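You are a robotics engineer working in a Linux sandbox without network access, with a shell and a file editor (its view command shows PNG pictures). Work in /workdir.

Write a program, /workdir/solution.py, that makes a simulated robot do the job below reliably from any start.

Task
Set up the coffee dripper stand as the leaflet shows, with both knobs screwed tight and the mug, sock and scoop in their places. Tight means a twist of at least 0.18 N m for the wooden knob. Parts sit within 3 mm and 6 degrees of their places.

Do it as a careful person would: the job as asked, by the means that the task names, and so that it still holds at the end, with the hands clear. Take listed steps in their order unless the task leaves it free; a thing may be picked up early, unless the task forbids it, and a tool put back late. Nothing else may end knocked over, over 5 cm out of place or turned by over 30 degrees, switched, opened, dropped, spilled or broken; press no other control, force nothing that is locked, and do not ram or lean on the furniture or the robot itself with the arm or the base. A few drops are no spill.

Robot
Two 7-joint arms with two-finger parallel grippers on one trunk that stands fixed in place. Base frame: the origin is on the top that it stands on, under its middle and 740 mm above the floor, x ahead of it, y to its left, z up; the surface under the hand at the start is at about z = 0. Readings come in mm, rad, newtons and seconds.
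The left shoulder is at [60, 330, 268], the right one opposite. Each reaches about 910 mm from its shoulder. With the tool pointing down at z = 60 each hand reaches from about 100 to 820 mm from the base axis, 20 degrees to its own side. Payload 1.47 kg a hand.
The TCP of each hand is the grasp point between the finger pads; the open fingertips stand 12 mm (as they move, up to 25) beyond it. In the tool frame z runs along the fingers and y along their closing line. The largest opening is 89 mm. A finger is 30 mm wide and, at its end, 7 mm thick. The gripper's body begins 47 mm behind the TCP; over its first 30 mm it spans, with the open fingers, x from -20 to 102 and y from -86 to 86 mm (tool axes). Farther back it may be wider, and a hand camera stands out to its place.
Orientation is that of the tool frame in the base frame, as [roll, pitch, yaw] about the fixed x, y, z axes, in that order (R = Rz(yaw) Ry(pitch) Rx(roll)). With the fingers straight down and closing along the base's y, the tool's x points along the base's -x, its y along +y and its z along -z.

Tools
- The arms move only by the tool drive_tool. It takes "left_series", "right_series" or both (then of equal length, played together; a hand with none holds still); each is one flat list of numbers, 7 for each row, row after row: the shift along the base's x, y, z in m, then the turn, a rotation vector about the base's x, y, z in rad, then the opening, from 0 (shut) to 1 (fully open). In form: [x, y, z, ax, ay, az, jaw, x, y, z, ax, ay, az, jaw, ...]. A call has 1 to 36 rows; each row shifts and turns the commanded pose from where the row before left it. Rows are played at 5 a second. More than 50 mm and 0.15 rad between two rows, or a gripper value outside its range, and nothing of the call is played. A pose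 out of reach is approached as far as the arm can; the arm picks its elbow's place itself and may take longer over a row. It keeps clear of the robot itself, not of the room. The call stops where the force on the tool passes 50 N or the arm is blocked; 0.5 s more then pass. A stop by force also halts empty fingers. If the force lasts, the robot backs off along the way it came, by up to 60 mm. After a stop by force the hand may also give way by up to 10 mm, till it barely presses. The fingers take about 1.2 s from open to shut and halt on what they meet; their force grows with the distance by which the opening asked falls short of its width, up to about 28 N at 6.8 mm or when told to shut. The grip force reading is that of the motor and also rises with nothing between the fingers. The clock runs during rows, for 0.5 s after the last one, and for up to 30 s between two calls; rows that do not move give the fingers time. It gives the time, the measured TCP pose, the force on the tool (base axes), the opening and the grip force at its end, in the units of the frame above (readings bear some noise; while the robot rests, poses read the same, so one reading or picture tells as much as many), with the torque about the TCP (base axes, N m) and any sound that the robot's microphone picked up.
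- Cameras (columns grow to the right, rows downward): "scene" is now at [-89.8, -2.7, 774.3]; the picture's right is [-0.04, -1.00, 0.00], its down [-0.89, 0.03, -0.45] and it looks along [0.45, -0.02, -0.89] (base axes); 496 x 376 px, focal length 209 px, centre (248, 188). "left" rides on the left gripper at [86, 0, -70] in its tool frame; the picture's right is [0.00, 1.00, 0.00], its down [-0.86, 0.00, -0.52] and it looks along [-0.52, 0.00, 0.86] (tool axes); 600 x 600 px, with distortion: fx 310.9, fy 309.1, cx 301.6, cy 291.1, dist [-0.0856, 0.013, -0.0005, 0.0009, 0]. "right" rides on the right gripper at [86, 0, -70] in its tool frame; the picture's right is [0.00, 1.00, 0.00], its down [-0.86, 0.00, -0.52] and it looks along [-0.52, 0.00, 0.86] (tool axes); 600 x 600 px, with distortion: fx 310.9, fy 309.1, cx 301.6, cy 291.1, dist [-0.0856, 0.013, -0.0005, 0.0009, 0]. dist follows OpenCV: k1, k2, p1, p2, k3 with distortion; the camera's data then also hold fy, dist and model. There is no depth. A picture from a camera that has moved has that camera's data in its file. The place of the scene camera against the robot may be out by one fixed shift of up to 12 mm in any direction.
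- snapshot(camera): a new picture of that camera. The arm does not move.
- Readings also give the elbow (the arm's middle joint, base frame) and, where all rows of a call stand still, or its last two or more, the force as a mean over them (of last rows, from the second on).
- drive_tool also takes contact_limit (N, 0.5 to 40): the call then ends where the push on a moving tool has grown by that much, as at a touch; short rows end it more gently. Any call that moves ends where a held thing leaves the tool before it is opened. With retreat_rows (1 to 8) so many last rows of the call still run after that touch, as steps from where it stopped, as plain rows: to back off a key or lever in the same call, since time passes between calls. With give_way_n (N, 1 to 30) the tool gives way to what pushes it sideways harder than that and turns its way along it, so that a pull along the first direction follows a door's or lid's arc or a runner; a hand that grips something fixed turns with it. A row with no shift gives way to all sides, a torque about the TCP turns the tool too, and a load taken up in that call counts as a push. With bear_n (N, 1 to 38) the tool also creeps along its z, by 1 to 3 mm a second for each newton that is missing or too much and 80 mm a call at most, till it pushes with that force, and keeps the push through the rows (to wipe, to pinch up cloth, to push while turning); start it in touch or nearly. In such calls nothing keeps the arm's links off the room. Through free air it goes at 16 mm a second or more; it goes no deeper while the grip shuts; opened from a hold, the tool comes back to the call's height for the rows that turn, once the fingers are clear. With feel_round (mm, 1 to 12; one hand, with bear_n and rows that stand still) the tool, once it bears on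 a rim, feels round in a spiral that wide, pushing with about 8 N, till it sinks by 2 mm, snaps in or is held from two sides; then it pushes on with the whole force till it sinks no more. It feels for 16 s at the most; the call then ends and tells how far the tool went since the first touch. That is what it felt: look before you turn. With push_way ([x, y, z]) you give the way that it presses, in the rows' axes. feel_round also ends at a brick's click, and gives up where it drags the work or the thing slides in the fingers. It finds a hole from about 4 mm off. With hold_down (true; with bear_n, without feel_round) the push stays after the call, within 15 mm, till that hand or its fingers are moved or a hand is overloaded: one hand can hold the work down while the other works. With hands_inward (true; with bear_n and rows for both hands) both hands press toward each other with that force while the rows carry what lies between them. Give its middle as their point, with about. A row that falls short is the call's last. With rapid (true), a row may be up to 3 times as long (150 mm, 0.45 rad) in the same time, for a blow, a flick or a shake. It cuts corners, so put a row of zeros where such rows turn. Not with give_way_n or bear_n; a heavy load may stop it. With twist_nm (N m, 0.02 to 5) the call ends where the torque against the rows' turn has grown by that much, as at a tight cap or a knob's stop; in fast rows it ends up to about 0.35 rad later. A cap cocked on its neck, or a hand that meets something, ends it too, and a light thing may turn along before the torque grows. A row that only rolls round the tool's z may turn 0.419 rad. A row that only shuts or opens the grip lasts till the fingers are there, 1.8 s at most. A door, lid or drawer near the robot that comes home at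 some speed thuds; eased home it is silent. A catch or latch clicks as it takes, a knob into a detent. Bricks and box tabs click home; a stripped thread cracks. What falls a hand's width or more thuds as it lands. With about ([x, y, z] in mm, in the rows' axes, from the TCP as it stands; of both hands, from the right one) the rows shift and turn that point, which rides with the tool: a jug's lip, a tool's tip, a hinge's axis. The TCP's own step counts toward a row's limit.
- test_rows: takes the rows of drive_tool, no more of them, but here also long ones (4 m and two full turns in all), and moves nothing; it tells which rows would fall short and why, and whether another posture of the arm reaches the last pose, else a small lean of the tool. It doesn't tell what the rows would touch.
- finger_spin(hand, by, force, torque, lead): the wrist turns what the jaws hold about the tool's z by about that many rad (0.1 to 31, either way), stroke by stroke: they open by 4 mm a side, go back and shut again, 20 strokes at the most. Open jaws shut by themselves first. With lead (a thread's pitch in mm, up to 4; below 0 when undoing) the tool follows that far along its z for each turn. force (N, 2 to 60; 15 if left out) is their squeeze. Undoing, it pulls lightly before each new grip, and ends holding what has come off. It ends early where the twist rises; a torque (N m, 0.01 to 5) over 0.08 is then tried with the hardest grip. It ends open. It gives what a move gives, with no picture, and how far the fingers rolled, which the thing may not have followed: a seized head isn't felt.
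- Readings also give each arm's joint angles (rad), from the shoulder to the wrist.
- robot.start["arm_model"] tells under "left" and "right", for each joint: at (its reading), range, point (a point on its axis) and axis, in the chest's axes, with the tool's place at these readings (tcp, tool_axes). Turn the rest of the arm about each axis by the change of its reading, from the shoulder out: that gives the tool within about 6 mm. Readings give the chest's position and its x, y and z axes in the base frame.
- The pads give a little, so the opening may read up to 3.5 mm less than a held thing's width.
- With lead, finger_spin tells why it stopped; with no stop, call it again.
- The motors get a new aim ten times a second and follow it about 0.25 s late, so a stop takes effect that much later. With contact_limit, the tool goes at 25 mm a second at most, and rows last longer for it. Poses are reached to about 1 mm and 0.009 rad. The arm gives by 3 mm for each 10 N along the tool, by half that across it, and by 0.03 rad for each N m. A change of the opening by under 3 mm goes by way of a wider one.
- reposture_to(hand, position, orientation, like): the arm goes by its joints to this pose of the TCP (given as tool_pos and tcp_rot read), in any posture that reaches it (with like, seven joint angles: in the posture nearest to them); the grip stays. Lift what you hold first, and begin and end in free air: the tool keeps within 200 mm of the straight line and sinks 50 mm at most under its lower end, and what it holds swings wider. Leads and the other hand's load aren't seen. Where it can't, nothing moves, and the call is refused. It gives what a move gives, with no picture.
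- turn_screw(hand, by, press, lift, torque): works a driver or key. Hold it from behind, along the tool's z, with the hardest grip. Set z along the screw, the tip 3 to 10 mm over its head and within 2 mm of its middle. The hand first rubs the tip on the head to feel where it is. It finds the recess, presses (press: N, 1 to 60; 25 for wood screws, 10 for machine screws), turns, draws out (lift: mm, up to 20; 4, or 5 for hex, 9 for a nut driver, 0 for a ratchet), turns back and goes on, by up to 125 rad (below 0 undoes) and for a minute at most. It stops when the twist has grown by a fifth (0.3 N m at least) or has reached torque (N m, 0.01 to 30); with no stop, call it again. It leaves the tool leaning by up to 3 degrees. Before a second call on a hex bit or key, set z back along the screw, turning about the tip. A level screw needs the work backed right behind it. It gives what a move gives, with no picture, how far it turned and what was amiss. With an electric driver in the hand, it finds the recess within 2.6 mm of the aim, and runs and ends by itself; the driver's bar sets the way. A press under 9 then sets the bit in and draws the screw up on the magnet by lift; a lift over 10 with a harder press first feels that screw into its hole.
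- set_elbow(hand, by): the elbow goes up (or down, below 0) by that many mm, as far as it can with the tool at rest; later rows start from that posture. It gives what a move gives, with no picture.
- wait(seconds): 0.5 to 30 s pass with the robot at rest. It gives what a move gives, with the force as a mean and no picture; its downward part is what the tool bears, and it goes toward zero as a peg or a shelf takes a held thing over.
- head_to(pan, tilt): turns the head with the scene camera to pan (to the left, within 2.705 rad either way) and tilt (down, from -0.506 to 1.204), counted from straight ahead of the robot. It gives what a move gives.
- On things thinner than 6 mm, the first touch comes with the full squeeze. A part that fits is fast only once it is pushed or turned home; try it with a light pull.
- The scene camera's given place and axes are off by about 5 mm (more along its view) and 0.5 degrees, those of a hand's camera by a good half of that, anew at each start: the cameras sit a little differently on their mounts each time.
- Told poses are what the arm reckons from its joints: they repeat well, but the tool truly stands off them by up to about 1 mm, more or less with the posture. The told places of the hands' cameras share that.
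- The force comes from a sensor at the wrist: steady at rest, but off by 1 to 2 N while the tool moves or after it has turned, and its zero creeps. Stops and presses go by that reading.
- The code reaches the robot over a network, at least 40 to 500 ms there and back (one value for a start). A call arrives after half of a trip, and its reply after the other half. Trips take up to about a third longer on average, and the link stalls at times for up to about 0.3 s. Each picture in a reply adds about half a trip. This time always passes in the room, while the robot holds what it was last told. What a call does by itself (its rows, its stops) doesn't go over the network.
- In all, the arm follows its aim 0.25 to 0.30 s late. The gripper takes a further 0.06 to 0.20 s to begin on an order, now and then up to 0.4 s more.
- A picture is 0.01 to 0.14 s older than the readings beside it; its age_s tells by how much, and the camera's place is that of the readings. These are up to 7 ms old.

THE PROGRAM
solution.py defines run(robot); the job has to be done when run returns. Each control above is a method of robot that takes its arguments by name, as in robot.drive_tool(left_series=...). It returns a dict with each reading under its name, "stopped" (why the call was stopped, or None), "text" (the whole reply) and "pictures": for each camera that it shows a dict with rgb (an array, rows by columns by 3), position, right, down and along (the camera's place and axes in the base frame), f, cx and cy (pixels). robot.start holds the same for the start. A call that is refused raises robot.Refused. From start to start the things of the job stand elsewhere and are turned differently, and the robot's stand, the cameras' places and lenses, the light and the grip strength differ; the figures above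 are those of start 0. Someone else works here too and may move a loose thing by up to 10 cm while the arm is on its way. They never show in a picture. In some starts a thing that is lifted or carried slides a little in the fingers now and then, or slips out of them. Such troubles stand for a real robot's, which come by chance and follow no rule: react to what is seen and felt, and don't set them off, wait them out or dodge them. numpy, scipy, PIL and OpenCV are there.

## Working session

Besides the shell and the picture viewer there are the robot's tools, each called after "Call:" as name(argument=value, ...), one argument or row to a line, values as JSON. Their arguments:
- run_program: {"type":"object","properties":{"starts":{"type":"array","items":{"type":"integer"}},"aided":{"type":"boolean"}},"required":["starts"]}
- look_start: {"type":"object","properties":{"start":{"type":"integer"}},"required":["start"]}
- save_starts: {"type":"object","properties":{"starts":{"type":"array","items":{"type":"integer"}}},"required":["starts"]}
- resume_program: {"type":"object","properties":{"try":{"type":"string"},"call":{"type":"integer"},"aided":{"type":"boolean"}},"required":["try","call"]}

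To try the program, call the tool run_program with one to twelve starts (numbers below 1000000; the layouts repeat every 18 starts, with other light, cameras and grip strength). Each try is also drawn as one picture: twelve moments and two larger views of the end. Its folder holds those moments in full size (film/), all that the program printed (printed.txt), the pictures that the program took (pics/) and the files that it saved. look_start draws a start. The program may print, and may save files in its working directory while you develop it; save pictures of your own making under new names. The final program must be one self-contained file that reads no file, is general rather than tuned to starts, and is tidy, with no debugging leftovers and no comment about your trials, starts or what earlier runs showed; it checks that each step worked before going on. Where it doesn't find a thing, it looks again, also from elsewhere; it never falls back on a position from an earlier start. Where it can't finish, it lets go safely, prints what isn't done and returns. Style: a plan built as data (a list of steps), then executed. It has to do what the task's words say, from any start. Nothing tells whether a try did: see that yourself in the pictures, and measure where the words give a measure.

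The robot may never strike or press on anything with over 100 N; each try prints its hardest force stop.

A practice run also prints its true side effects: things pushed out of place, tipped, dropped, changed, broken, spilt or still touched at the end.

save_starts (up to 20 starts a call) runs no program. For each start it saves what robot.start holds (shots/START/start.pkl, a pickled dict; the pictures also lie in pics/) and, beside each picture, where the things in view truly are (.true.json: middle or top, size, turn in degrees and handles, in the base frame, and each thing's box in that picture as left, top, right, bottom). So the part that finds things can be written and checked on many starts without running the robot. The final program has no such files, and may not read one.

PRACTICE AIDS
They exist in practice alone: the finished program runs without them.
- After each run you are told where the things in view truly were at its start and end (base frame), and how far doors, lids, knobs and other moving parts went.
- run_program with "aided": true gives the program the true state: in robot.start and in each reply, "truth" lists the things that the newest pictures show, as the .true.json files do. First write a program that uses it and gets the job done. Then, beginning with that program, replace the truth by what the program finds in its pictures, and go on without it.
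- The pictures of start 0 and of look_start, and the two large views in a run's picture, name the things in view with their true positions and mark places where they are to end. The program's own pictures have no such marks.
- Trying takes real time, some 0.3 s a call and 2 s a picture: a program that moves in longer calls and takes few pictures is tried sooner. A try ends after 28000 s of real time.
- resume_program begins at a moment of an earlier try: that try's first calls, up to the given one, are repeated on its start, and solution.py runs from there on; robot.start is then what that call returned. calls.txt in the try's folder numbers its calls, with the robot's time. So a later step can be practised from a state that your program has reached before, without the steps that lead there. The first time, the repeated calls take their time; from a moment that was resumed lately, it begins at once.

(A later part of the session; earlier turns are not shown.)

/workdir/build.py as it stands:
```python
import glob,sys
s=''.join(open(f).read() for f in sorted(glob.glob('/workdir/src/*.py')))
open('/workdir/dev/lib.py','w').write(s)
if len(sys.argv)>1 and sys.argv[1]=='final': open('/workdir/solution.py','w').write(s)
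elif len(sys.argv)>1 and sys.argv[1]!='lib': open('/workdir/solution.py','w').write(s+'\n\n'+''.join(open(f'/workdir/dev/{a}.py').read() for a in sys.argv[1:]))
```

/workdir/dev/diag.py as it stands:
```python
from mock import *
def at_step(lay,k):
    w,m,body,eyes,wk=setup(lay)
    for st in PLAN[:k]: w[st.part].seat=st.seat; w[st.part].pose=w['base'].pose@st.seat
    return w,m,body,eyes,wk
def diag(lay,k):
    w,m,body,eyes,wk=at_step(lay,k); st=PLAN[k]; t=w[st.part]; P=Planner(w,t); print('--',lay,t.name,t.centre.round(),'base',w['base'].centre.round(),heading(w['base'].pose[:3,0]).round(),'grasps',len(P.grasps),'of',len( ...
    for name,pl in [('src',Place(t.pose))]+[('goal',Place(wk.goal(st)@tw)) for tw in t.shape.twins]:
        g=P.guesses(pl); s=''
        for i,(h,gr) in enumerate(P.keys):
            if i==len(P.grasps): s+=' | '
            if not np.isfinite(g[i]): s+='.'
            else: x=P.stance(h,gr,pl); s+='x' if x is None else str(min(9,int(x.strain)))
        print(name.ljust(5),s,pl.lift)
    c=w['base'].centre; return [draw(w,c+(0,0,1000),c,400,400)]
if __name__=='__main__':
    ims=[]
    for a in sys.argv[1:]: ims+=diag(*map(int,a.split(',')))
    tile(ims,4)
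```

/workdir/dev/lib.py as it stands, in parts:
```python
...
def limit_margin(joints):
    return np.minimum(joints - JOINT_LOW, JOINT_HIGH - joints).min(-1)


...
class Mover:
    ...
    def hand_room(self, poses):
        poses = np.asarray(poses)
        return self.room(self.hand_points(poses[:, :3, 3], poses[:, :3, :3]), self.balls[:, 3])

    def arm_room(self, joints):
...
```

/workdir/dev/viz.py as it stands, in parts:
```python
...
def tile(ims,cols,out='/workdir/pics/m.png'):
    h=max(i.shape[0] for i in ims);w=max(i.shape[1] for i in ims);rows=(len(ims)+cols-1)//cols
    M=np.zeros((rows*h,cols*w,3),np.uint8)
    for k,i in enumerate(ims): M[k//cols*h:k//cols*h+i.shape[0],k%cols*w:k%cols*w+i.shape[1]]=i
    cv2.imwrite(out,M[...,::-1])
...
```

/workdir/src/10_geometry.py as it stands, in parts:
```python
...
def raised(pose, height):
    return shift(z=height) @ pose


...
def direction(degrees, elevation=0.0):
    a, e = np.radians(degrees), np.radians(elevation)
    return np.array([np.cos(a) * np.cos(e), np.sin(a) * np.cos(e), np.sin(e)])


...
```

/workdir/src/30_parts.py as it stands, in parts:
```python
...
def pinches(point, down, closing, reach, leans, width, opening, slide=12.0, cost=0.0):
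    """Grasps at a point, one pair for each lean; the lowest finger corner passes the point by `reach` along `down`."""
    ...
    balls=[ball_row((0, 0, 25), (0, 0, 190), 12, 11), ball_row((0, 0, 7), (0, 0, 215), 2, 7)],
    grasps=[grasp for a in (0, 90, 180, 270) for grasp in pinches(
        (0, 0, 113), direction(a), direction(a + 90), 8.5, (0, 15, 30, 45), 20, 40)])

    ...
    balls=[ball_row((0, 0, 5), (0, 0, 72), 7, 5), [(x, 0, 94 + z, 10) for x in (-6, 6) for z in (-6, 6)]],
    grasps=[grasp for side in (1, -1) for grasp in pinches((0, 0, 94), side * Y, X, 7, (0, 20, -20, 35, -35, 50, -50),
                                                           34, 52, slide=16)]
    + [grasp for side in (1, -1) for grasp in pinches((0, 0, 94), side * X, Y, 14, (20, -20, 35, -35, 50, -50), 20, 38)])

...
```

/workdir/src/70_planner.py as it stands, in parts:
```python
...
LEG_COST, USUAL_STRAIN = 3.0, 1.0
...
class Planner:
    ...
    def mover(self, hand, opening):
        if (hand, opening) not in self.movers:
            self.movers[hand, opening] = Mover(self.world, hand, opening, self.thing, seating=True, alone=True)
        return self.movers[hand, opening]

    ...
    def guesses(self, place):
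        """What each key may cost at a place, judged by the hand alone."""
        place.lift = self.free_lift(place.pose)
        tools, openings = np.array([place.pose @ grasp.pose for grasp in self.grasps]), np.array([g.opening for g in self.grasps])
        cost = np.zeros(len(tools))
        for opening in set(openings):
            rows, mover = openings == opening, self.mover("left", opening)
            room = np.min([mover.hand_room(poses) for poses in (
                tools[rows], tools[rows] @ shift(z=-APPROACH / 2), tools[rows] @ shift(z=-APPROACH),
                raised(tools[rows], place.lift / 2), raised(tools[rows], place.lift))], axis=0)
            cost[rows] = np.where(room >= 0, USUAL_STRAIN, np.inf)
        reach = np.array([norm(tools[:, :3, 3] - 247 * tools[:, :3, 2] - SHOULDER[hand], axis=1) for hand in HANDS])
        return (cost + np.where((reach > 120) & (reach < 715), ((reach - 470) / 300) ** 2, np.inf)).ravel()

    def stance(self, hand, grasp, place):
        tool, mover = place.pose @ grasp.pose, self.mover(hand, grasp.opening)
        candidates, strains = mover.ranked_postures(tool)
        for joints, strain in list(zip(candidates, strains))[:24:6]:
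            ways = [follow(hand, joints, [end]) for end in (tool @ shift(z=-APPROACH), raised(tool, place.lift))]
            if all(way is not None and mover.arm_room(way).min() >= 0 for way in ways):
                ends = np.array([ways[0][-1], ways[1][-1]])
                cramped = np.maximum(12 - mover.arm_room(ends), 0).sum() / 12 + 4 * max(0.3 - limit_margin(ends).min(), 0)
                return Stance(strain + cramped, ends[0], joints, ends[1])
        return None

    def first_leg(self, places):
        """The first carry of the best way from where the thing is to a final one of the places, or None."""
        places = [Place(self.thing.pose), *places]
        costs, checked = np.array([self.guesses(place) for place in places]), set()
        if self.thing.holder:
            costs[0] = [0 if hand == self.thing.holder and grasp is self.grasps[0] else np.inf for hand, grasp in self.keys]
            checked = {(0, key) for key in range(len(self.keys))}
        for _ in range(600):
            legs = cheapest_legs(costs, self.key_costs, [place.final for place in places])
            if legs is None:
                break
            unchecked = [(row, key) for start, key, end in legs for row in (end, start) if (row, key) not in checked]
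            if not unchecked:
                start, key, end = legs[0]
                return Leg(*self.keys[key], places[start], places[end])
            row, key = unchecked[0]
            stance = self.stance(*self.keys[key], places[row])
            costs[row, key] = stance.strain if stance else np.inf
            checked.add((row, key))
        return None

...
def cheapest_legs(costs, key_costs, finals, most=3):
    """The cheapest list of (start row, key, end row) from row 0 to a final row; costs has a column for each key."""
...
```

```bash
cd /workdir; python3 - <<'E'
f='src/30_parts.py'; s=open(f).read()
s=s.replace('''    grasps=[grasp for a in (0, 90, 180, 270) for grasp in pinches(
        (0, 0, 113), direction(a), direction(a + 90), 8.5, (0, 15, 30, 45), 20, 40)])''','''    grasps=[grasp for side in (0, 90, 180, 270) for off in (0, 22, -22, 42, -42) for grasp in pinches(
        (0, 0, 113 + off), direction(side), direction(side + 90), 8.5, (0, 15, 30, 45, -20), 20, 40, cost=abs(off) / 25)])''')
s=s.replace('''    + [grasp for side in (1, -1) for grasp in pinches((0, 0, 94), side * X, Y, 14, (20, -20, 35, -35, 50, -50), 20, 38)])''','''    + [grasp for side in range(0, 360, 30) for grasp in pinches(
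        (0, 0, 55), direction(side), direction(side + 90), 17, (15, 30), 10, 30, slide=0, cost=0.3)])''')
s=s.replace("side * Y, X, 7, (0, 20, -20, 35, -35, 50, -50),\n                                                           34, 52, slide=16)]","side * Y, X, 7, (0, 20, -20, 35, -35, 50, -50), 34, 52,\n                                                           slide=16)]")
open(f,'w').write(s)
f='src/70_planner.py'; s=open(f).read()
s=s.replace('''            cost[rows] = np.where(room >= 0, USUAL_STRAIN, np.inf)
''','''            cost[rows] = np.where(room >= 0, 0.8 * (mover.hand_room(raised(tools[rows], 6)) < 5), np.inf)
''')
s=s.replace('''        return (cost + np.where((reach > 120) & (reach < 715), ((reach - 470) / 300) ** 2, np.inf)).ravel()
''','''        strain = np.where((reach > 120) & (reach < 715), USUAL_STRAIN + ((reach - 470) / 300) ** 2, np.inf)
        return np.tile(cost, 2), strain.ravel()
''')
s=s.replace('''"""What each key may cost at a place, judged by the hand alone."""''','''"""For each key at a place: what it costs the hand to get in there, and a guess at the arm's strain."""''')
s=s.replace('''        costs, checked = np.array([self.guesses(place) for place in places]), set()
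        if self.thing.holder:
            costs[0] = [0 if hand''','''        (squeezes, strains), checked = np.swapaxes([self.guesses(place) for place in places], 0, 1), set()
        if self.thing.holder:
            squeezes[0] = 0
            strains[0] = [0 if hand''')
s=s.replace("cheapest_legs(costs, self.key_costs,","cheapest_legs(squeezes + strains, self.key_costs,").replace("costs[row, key] = stance.strain","strains[row, key] = stance.strain")
s=s.replace("if all(way is not None and mover.arm_room(way).min() >= 0 for way in ways):","if all(way is not None and limit_margin(way).min() > 0.1 and mover.arm_room(way).min() >= 0 for way in ways):")
open(f,'w').write(s)
E
python3 build.py; cd dev; sed -i 's/g=P.guesses(pl);/g=sum(P.guesses(pl));/' diag.py; export OMP_NUM_THREADS=1 OPENBLAS_NUM_THREADS=1; (timeout 570 python3 mock.py 0 1 2 3 4 > /tmp/a.txt 2>&1 &  timeout 570 python3 mock.py 11 5 7 9 10 > /tmp/b.txt 2>&1; wait); cat /tmp/a.txt /tmp/b.txt
```

```text
Traceback (most recent call last):
  File "/workdir/dev/mock.py", line 49, in <module>
    with contextlib.redirect_stdout(b): ok=wk.carry_out(st)
                                           ~~~~~~~~~~~~^^^^
  File "/workdir/dev/lib.py", line 1911, in carry_out
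    self.pick(thing, leg)
    ~~~~~~~~~^^^^^^^^^^^^
  File "/workdir/dev/mock.py", line 25, in pick
    try: op(t,leg)
         ~~^^^^^^^
  File "/workdir/dev/lib.py", line 1846, in pick
    if body.glide(hand, tool, contact_limit=4):
       ~~~~~~~~~~^^^^^^^^^^^^^^^^^^^^^^^^^^^^^
  File "/workdir/dev/lib.py", line 862, in glide
    return self.play(hand, steps, **options)
           ~~~~~~~~~^^^^^^^^^^^^^^^^^^^^^^^^
  File "/workdir/dev/lib.py", line 850, in play
    stopped = self.call("drive_tool", **{hand + "_series": np.ravel(rows).tolist()}, **options)["stopped"]
              ~~~~~~~~~^^^^^^^^^^^^^^^^^^^^^^^^^^^^^^^^^^^^^^^^^^^^^^^^^^^^^^^^^^^^^^^^^^^^^^^^
  File "/workdir/dev/lib.py", line 836, in call
    reply = getattr(self.robot, control)(**arguments)
  File "/workdir/dev/data.py", line 94, in drive_tool
    assert q is not None,'cannot follow'
           ^^^^^^^^^^^^^
AssertionError: cannot follow
11  mug:l/15h/24s post A:l/11h/10s post B:l/12h/7s top:l/10h/3s knob A:l/10h/9s knob B:l/12h/4s sock:r/19h/13s scoop:/9h/26s FAIL['no way was found to carry the scoop'] | sim 322 cpu 120
5  mug:r/19h/37s post A:r/8h/12s post B:/8h/21s FAIL['no way was found to carry the post B'] | sim 123 cpu 91
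7  mug:r/8h/5s post A:l/11h/6s post B:/8h/22s FAIL['no way was found to carry the post B'] | sim 98 cpu 38
9  mug:l/7h/14s post A:r/11h/5s post B:/8h/21s FAIL['no way was found to carry the post B'] | sim 100 cpu 45
10  mug:l/12h/14s post A:l/19h/17s post B:l/16h/5s top:l/8h/4s knob A:l/10h/4s knob B:l/7h/3s sock:r/19h/7s scoop:lrr/39h/29s | sim 447 cpu 99
```

```bash
cd /workdir; ls -la . src dev; wc -l src/*.py dev/*.py
```

```text
.:
total 128
drwxr-xr-x  8 agent agent  4096 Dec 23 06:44 .
drwxr-xr-x 22 root  root   4096 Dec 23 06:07 ..
-rw-r--r--  1 agent agent   379 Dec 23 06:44 build.py
drwxr-xr-x  3 agent agent  4096 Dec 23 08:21 dev
-rw-r--r--  1 agent agent   797 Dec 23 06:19 k0.py
-rw-r--r--  1 agent agent   506 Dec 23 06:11 lay.py
-rw-r--r--  1 agent agent   802 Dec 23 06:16 mont.py
drwxr-xr-x  2 agent agent  4096 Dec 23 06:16 pics
drwxr-xr-x 32 agent agent  4096 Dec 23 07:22 runs
drwxr-xr-x 20 agent agent  4096 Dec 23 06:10 shots
-rw-r--r--  1 agent agent 77824 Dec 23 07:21 solution.py
drwxr-xr-x  2 agent agent  4096 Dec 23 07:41 src
drwxr-xr-x  3 agent agent  4096 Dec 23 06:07 start0

dev:
total 192
drwxr-xr-x 3 agent agent  4096 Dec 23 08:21 .
drwxr-xr-x 8 agent agent  4096 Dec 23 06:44 ..
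drwxr-xr-x 2 agent agent  4096 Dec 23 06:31 __pycache__
-rw-r--r-- 1 agent agent  6414 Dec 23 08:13 data.py
-rw-r--r-- 1 agent agent  1013 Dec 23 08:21 diag.py
-rw-r--r-- 1 agent agent  3210 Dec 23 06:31 ex.py
-rw-r--r-- 1 agent agent  3005 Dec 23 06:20 kin.py
-rw-r--r-- 1 agent agent 98158 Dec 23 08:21 lib.py
-rw-r--r-- 1 agent agent   945 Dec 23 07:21 logged.py
-rw-r--r-- 1 agent agent  3227 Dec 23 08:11 mock.py
-rw-r--r-- 1 agent agent  1308 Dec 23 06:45 ovl.py
-rw-r--r-- 1 agent agent   571 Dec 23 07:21 r_survey.py
-rw-r--r-- 1 agent agent   859 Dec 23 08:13 t.py
-rw-r--r-- 1 agent agent   283 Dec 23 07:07 t2.py
-rw-r--r-- 1 agent agent  3602 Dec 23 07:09 tables.pkl
-rw-r--r-- 1 agent agent 29278 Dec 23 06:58 truth.pkl
-rw-r--r-- 1 agent agent  1809 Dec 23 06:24 viz.py

src:
total 120
drwxr-xr-x 2 agent agent  4096 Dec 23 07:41 .
drwxr-xr-x 8 agent agent  4096 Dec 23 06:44 ..
-rw-r--r-- 1 agent agent  7372 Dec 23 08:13 10_geometry.py
-rw-r--r-- 1 agent agent  9022 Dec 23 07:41 20_arm.py
-rw-r--r-- 1 agent agent 11341 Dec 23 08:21 30_parts.py
-rw-r--r-- 1 agent agent 11017 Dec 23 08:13 40_world.py
-rw-r--r-- 1 agent agent  7625 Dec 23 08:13 50_body.py
-rw-r--r-- 1 agent agent  6919 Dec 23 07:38 60_views.py
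-rw-r--r-- 1 agent agent  9493 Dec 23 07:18 62_search.py
-rw-r--r-- 1 agent agent  8499 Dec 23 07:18 64_fit.py
-rw-r--r-- 1 agent agent 11314 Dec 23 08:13 66_eyes.py
-rw-r--r-- 1 agent agent  7519 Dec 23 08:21 70_planner.py
-rw-r--r-- 1 agent agent  8037 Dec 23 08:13 80_work.py
   214 src/10_geometry.py
   173 src/20_arm.py
   209 src/30_parts.py
   213 src/40_world.py
   163 src/50_body.py
   132 src/60_views.py
   160 src/62_search.py
   139 src/64_fit.py
   214 src/66_eyes.py
   144 src/70_planner.py
   157 src/80_work.py
   111 dev/data.py
    19 dev/diag.py
    60 dev/ex.py
    59 dev/kin.py
  1918 dev/lib.py
    16 dev/logged.py
    54 dev/mock.py
    28 dev/ovl.py
     9 dev/r_survey.py
    11 dev/t.py
     6 dev/t2.py
    33 dev/viz.py
  4242 total
```

```bash
cd /workdir; cat src/10_geometry.py src/20_arm.py
```

```text
"""Sets up the coffee dripper stand as its leaflet shows.

Lengths are in mm, angles in rad unless a name or a helper says degrees. A pose is a 4 x 4 matrix in the base frame.
"""
import itertools
from contextlib import suppress
from dataclasses import dataclass

import cv2
import numpy as np
from scipy import ndimage
from scipy.spatial import ConvexHull
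from scipy.spatial.distance import cdist
from scipy.spatial.transform import Rotation

X, Y, Z = np.eye(3)
inverse = np.linalg.inv
norm = np.linalg.norm


class Trouble(Exception):
    """An action did not work out; the step it belongs to may try again."""


class Refusal(Trouble):
    """The robot did not accept a call, and nothing moved."""


class Blocked(Trouble):
    """No free way was found for an arm."""


# ------------------------------------------------------------------------------------------------------- geometry

def unit(v):
    return v / np.maximum(norm(v, axis=-1, keepdims=True), 1e-9)


def axis_rotation(axis, angle):
    """Rotation matrices about the coordinate axis 0, 1 or 2, for one angle or an array of them."""
    i, j = (axis + 1) % 3, (axis + 2) % 3
    out = np.zeros(np.shape(angle) + (3, 3))
    out[..., axis, axis] = 1
    out[..., i, i] = out[..., j, j] = np.cos(angle)
    out[..., j, i] = np.sin(angle)
    out[..., i, j] = -out[..., j, i]
    return out


def make_pose(position=(0, 0, 0), rotation=np.eye(3)):
    pose = np.eye(4)
    pose[:3, :3], pose[:3, 3] = rotation, position
    return pose


def shift(x=0.0, y=0.0, z=0.0):
    return make_pose((x, y, z))


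def turn(axis, degrees):
    return make_pose(rotation=axis_rotation(axis, np.radians(degrees)))


def raised(pose, height):
    return shift(z=height) @ pose


def apply(pose, points):
    return np.asarray(points, float) @ pose[:3, :3].T + pose[:3, 3]


def rotation_vector(rotation):
    return Rotation.from_matrix(rotation).as_rotvec()


def roll_pitch_yaw(pose):
    yaw = np.arctan2(pose[1, 0], pose[0, 0])
    rest = axis_rotation(2, -yaw) @ pose[:3, :3]
    return [float(angle) for angle in (np.arctan2(-rest[1, 2], rest[1, 1]), np.arctan2(-rest[2, 0], rest[0, 0]), yaw)]


def from_twist(twist):
    return make_pose(twist[:3], Rotation.from_rotvec(twist[3:]).as_matrix())


def to_twist(pose):
    return np.r_[pose[:3, 3], rotation_vector(pose[:3, :3])]


def difference(start, end):
    """Shift and rotation vector, in base axes, that lead from one pose to another."""
    return np.r_[end[:3, 3] - start[:3, 3], rotation_vector(end[:3, :3] @ start[:3, :3].T)]


def gap(a, b):
    """Distance in mm and angle in degrees between two poses."""
    d = difference(a, b)
    return norm(d[:3]), np.degrees(norm(d[3:]))


def between(start, end, fraction):
    d = difference(start, end) * fraction
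    return make_pose(start[:3, 3] + d[:3], Rotation.from_rotvec(d[3:]).as_matrix() @ start[:3, :3])


def heading(vector):
    return np.degrees(np.arctan2(vector[1], vector[0]))


def direction(degrees, elevation=0.0):
    a, e = np.radians(degrees), np.radians(elevation)
    return np.array([np.cos(a) * np.cos(e), np.sin(a) * np.cos(e), np.sin(e)])


def wrap(degrees):
    return (degrees + 180) % 360 - 180


def tilt_of(pose):
    return np.degrees(np.arccos(np.clip(pose[2, 2], -1, 1)))


def evenly_spread(count):
    """Points in the unit cube, in an order that keeps any first few of them evenly spread."""
    return (0.5 + np.outer(np.arange(count), (0.8191725, 0.6710436, 0.5497005))) % 1


def on_table(x, y, yaw=0.0):
    return shift(x, y) @ turn(2, yaw)


def pointing_down(yaw, lean=0.0):
    """Tool orientation with the camera on the side `yaw`; `lean` swings the fingers toward that side (degrees)."""
    return turn(2, yaw) @ turn(0, 180) @ turn(1, lean)


# --------------------------------------------------------------------------------------------------------- shapes

class Solid:
    """A convex piece. Cameras see the hull of its corners; clearance is measured to its box or cylinder."""

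    def __init__(self, corners, frame=np.eye(4), round_=False):
        corners = np.asarray(corners, float)
        low, high = corners.min(0), corners.max(0)
        self.half, self.round = (high - low) / 2, round_
        self.frame = frame @ shift(*(low + high) / 2)
        self.corners = apply(frame, corners)
        planes = ConvexHull(self.corners).equations
        self.planes = planes[np.unique(planes.round(4), axis=0, return_index=True)[1]]
        self.radius = norm(self.corners - self.frame[:3, 3], axis=1).max()

    def distance(self, points):
        """Signed distance of points given in the frame of the thing that this piece belongs to."""
        local = np.abs((points - self.frame[:3, 3]) @ self.frame[:3, :3])
        if self.round:
            excess = np.stack([np.hypot(local[..., 0], local[..., 1]) - self.half[0], local[..., 2] - self.half[2]], -1)
        else:
            excess = local - self.half
        return norm(np.maximum(excess, 0), axis=-1) + np.minimum(excess.max(-1), 0)

    def edges(self):
        """Each edge as its two ends, the planes of its two faces and a direction that leads away from the piece."""
        hull = ConvexHull(self.corners)
        return [(np.delete(self.corners[hull.simplices[face]], corner, 0), hull.equations[[face, other]],
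                 hull.equations[[face, other], :3].sum(0))
                for (face, corner), other in np.ndenumerate(hull.neighbors)
                if face < other and hull.equations[face, :3] @ hull.equations[other, :3] < 0.9999]

    def contains(self, points):
        return (points @ self.planes[:, :3].T + self.planes[:, 3]).max(-1) < 0

    def crossing(self, origin, rays):
        """Where each ray, origin + t * ray, enters and leaves the piece; it misses where entry > exit."""
        height = self.planes[:, :3] @ origin + self.planes[:, 3]
        slope = rays @ self.planes[:, :3].T
        t = -height / np.where(np.abs(slope) < 1e-9, 1e-9, slope)
        return np.where(slope <= -1e-9, t, -1e9).max(1), np.where(slope > -1e-9, t, 1e9).min(1)


def ring(radius, z, x=0.0, y=0.0, count=32):
    a = np.arange(count) * 2 * np.pi / count
    return np.c_[x + radius * np.cos(a), y + radius * np.sin(a), np.full(count, float(z))]


def square(half, z, x=0.0, y=0.0):
    return np.array([[x + half * i, y + half * j, z] for i, j in ((1, 1), (-1, 1), (-1, -1), (1, -1))], float)


def box(xs, ys, zs, frame=np.eye(4)):
    return Solid(list(itertools.product(xs, ys, zs)), frame)


def prism(outline, zs):
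    return Solid([(x, y, z) for x, y in outline for z in zs])


def lathe(profile, frame=np.eye(4), count=32):
    """A turned piece; the profile lists (radius, height)."""
    return Solid(np.concatenate([ring(r, z, count=count) for r, z in profile]), frame, round_=True)


def rod(start, end, radius, count=12):
    start, end = np.array(start, float), np.array(end, float)
    along = Rotation.align_vectors([unit(end - start)], [Z])[0].as_matrix()
    return lathe([(radius, 0), (radius, norm(end - start))], make_pose(start, along), count)


def quartered(points):
    """An outline given in its first quadrant, mirrored into all four."""
    return [(i * x, j * y) for x, y in points for i in (1, -1) for j in (1, -1)]


def ball_row(start, end, count, radius):
    return np.c_[np.linspace(start, end, count), np.full(count, float(radius))]


# ---------------------------------------------------------------------------------------------------- the robot

HANDS = ("left", "right")
OTHER = {"left": "right", "right": "left"}
SIDE = {"left": -1.0, "right": 1.0}
SHOULDER = {"left": np.array([60, 330, 268.0]), "right": np.array([60, -330, 268.0])}
UPPER_ARM, FOREARM, WRIST_TO_TCP = np.array([[52.5, 0, 293], [-77.5, 0, 342.5], [-76, 0, 246.8]])
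TOOL_FLIP = np.diag([-1.0, -1.0, 1.0])
JOINT_LOW = np.array([-3.054, -2.024, -3.054, -0.052, -3.054, -1.658, -3.054])
JOINT_HIGH = np.array([3.054, 2.059, 3.054, 3.159, 3.054, 3.106, 3.054])
FULL_OPENING = 88.8
CAMERA_IN_TOOL = shift(86, 0, -70) @ turn(1, -31.2) @ turn(2, 90)

# Balls (x, y, z, radius) that cover the right arm, link by link: (joint that carries them, its origin, balls).
LINK_BALLS = (
    (1, "shoulder", [(0, 86, -25, 52), (0, 86, 35, 52), (0, 86, 100, 52), (0, 20, 118, 52), (0, 0, 180, 50),
                     (0, 0, 240, 50)]),
    (2, "shoulder", [(15, 15, 293, 56), (52, 35, 293, 50), (52, -40, 293, 50)]),
    (3, "elbow", [(0, -70, 0, 50), (-38, -72, 35, 46), (-77, -70, 75, 52), (-77, 0, 68, 52), (-77, 0, 130, 50),
                  (-77, 0, 185, 50)]),
    (4, "wrist", [(0, -20, -115, 50), (0, -55, -65, 42), (0, -58, 0, 46)]),
    (5, "wrist", [(0, 0, 0, 48), (-76, 0, -12, 48), (-76, 0, 38, 48)]),
)
LINK_COUNT = sum(len(balls) for _, _, balls in LINK_BALLS)
UPPER_COUNT, OUTER_START = 6, 15

TRUNK = [rod((0, 0, 80), (-175, 0, 850), 21), box((-132, 82), (-28, 28), (0, 100)),
         lathe([(54, 0), (54, 55)], shift(-12)), box((-230, -40), (-90, 90), (680, 900))]
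COLUMNS = [piece for hand in HANDS for piece in (lathe([(53, 0), (53, 322)], shift(*SHOULDER[hand][:2]), 16),
                                                 lathe([(65, 0), (65, 12)], shift(*SHOULDER[hand][:2]), 16),
                                                 box((-115, 0), (-30, 30), (0, 48), shift(*SHOULDER[hand][:2])))]


def joint_signs(hand):
    return np.where(np.arange(7) % 2, 1.0, SIDE[hand])


def arm_frames(hand, joints):
    """Link orientations and the shoulder, elbow, wrist and TCP points, for one posture or an array of them."""
    joints = np.asarray(joints) * joint_signs(hand)
    links = list(itertools.accumulate((axis_rotation(1 if j % 2 else 2, joints[..., j]) for j in range(7)), np.matmul))
    elbow = SHOULDER[hand] + links[2] @ UPPER_ARM
    wrist = elbow + links[3] @ FOREARM
    return links, {"shoulder": SHOULDER[hand], "elbow": elbow, "wrist": wrist, "tcp": wrist + links[5] @ WRIST_TO_TCP}


def tool_pose(hand, joints):
    links, points = arm_frames(hand, joints)
    return make_pose(points["tcp"], links[6] @ TOOL_FLIP)


def postures(hand, pose, samples=160):
    """Joint angles that reach a pose, sampled over the last joint."""
    last = np.linspace(JOINT_LOW[6], JOINT_HIGH[6], samples)
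    wrist_frame = pose[:3, :3] @ TOOL_FLIP @ axis_rotation(2, -last)
    reach = pose[:3, 3] - wrist_frame @ WRIST_TO_TCP - SHOULDER[hand]
    toward, bend_axis = unit(reach), wrist_frame[:, :, 1]
    a, b = norm(UPPER_ARM), norm(FOREARM)
    cos_elbow = ((reach ** 2).sum(1) - a * a - b * b) / (2 * a * b)
    elbow = np.arccos(np.clip(cos_elbow, -1, 1)) + np.arctan2(*UPPER_ARM[::2]) - np.arctan2(*FOREARM[::2])
    folded = UPPER_ARM + axis_rotation(1, elbow) @ FOREARM
    offset = np.arctan2(folded[:, 0], folded[:, 2])
    along = (toward * bend_axis).sum(1)
    across = bend_axis - along[:, None] * toward
    cosine = -along / np.tan(elbow - offset) / np.maximum(norm(across, axis=1), 1e-9)
    valid = (np.abs(cosine) < 1) & (np.abs(cos_elbow) < 0.995)
    across, sine = unit(across), np.sqrt(np.clip(1 - cosine ** 2, 0, 1))
    found = []
    for sign in (1, -1):
        t = cosine[:, None] * across + sign * sine[:, None] * np.cross(toward, across)
        upper = np.stack([t, np.cross(toward, t), toward], -1) @ axis_rotation(1, -offset)
        wrist = np.swapaxes(upper @ axis_rotation(1, elbow), 1, 2) @ wrist_frame
        for flip in (1, -1):
            joints = np.stack([np.arctan2(flip * upper[:, 1, 2], flip * upper[:, 0, 2]),
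                               flip * np.arccos(np.clip(upper[:, 2, 2], -1, 1)),
                               np.arctan2(flip * upper[:, 2, 1], -flip * upper[:, 2, 0]), elbow,
                               np.arctan2(-wrist[:, 0, 1], wrist[:, 1, 1]),
                               np.arctan2(-wrist[:, 2, 0], wrist[:, 2, 2]), last], 1) * joint_signs(hand)
            found.append(joints[valid & (limit_margin(joints) > 0.04)])
    return np.concatenate(found)


def limit_margin(joints):
    return np.minimum(joints - JOINT_LOW, JOINT_HIGH - joints).min(-1)


def swivel(hand, joints):
    """How far the elbow is turned away from its highest place."""
    points = arm_frames(hand, joints)[1]
    toward, elbow = unit(points["wrist"] - SHOULDER[hand]), points["elbow"] - SHOULDER[hand]
    side = unit(np.cross(Z, toward))
    return np.arctan2((elbow * side).sum(-1), (elbow * np.cross(toward, side)).sum(-1))


def follow(hand, joints, poses):
    """The postures that drive_tool passes on its way through the poses; None where the arm cannot follow."""
    passed, signs = [joints], joint_signs(hand)
    for goal in poses:
        start = tool_pose(hand, joints)
        distance, angle = gap(start, goal)
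        steps = int(max(distance / 15, angle / 5)) + 1
        for k in range(steps):
            links, points = arm_frames(hand, joints)
            axes = np.array([links[j][:, 1 if j % 2 else 2] * signs[j] for j in range(7)])
            origins = np.array([points[name] for name in ("shoulder",) * 3 + ("elbow", "wrist", "wrist", "tcp")])
            jacobian = np.c_[np.cross(axes, points["tcp"] - origins), axes].T
            error = difference(make_pose(points["tcp"], links[6] @ TOOL_FLIP), goal) / (steps - k)
            change = jacobian.T @ np.linalg.solve(jacobian @ jacobian.T + 1e-6 * np.eye(6), error)
            joints = joints + change
            if np.abs(change).max() > 0.25 or limit_margin(joints) < 0.04:
                return None
            passed.append(joints)
    return np.array(passed)


def tip_reach(opening):
    """How far the fingertips stand beyond the TCP; the fingers swing forward as they shut."""
    return 25.1 - 62 + np.sqrt(62 ** 2 - ((opening - 14) / 2) ** 2)


def link_outset(opening):
    """Place (y, z) of the outer corner of a finger's linkage."""
    return np.interp(opening, (0, 44, 89), (46, 62, 78)), np.interp(opening, (0, 44, 89), (-40, -50, -70))


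def finger_balls(opening):
    tip, half = tip_reach(opening), opening / 2
    balls = [ball_row((-12.5, side * (half + y), tip - z), (12.5, side * (half + y), tip - z), count, radius)
             for side in (1, -1) for y, z, radius, count in ((3.5, 3.5, 3.5, 4), (8, 15, 5, 3), (8, 28, 5, 3))]
    return np.concatenate(balls)


def palm_balls(opening):
    tip, half = tip_reach(opening), opening / 2
    y, z = link_outset(opening)
    balls = [(0, 0, -165, 46), (0, -42, -167, 14), (0, 42, -167, 14), (-45, 0, -92, 22), (-45, 0, -112, 22),
             (94, 0, -84, 23), (62, 0, -107, 12)]
    for side in (1, -1):
        balls += [(8, side * (half + 9), tip - 45, 12), (-8, side * (half + 9), tip - 45, 12), (0, side * y, z, 12),
                  (0, side * (y + half + 9) / 2, (z + tip - 45) / 2, 12), (0, side * 34, -68, 27),
                  (0, side * 24, -100, 34), (0, side * 14, -135, 40)]
    return np.array(balls + [(0, 0, -70, 26)], float)


def hand_solids(opening):
    """The gripper in its tool frame, drawn a little large: what it hides from a camera."""
    tip, half = tip_reach(opening), opening / 2
    y, z = link_outset(opening)
    solids = [Solid([(i * dx, j * dy, dz) for dx, dy, dz in ((22, 56, -47), (40, 50, -160), (40, 40, -200))
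                     for i in (1, -1) for j in (1, -1)]), box((-60, -30), (-19, 19), (-124, -80))]
    for side in (1, -1):
        solids += [box((-17.5, 17.5), (side * (half - 1), side * (half + 8.5)), (tip - 14, tip + 1.5)),
                   box((-17.5, 17.5), (side * (half - 1), side * (half + 15)), (tip - 48, tip - 9)),
                   Solid([(x, side * yy, zz) for x in (-17, 17) for yy, zz in (
                       (half + 3, tip - 38), (half + 21, tip - 40), (y + 9, z), (45, -98), (half / 2, -50))])]
    return solids


CAMERA_HOUSING = [box((72, 116), (-19, 19), (-105, -64)), rod((35, 0, -125), (85, 0, -92), 8, 6)]


def link_balls(hand, joints):
    """Centres (..., n, 3) and radii of the balls that cover an arm, with the tool's place and orientation."""
    links, points = arm_frames(hand, joints)
    centres, radii = [], []
    for joint, origin, balls in LINK_BALLS:
        balls = np.array(balls, float)
        local = balls[:, :3] * (1, SIDE[hand], 1)
        centres.append(local @ np.swapaxes(links[joint], -1, -2) + points[origin][..., None, :])
        radii.append(balls[:, 3])
    return np.concatenate(centres, -2), np.concatenate(radii), points["tcp"], links[6] @ TOOL_FLIP
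```

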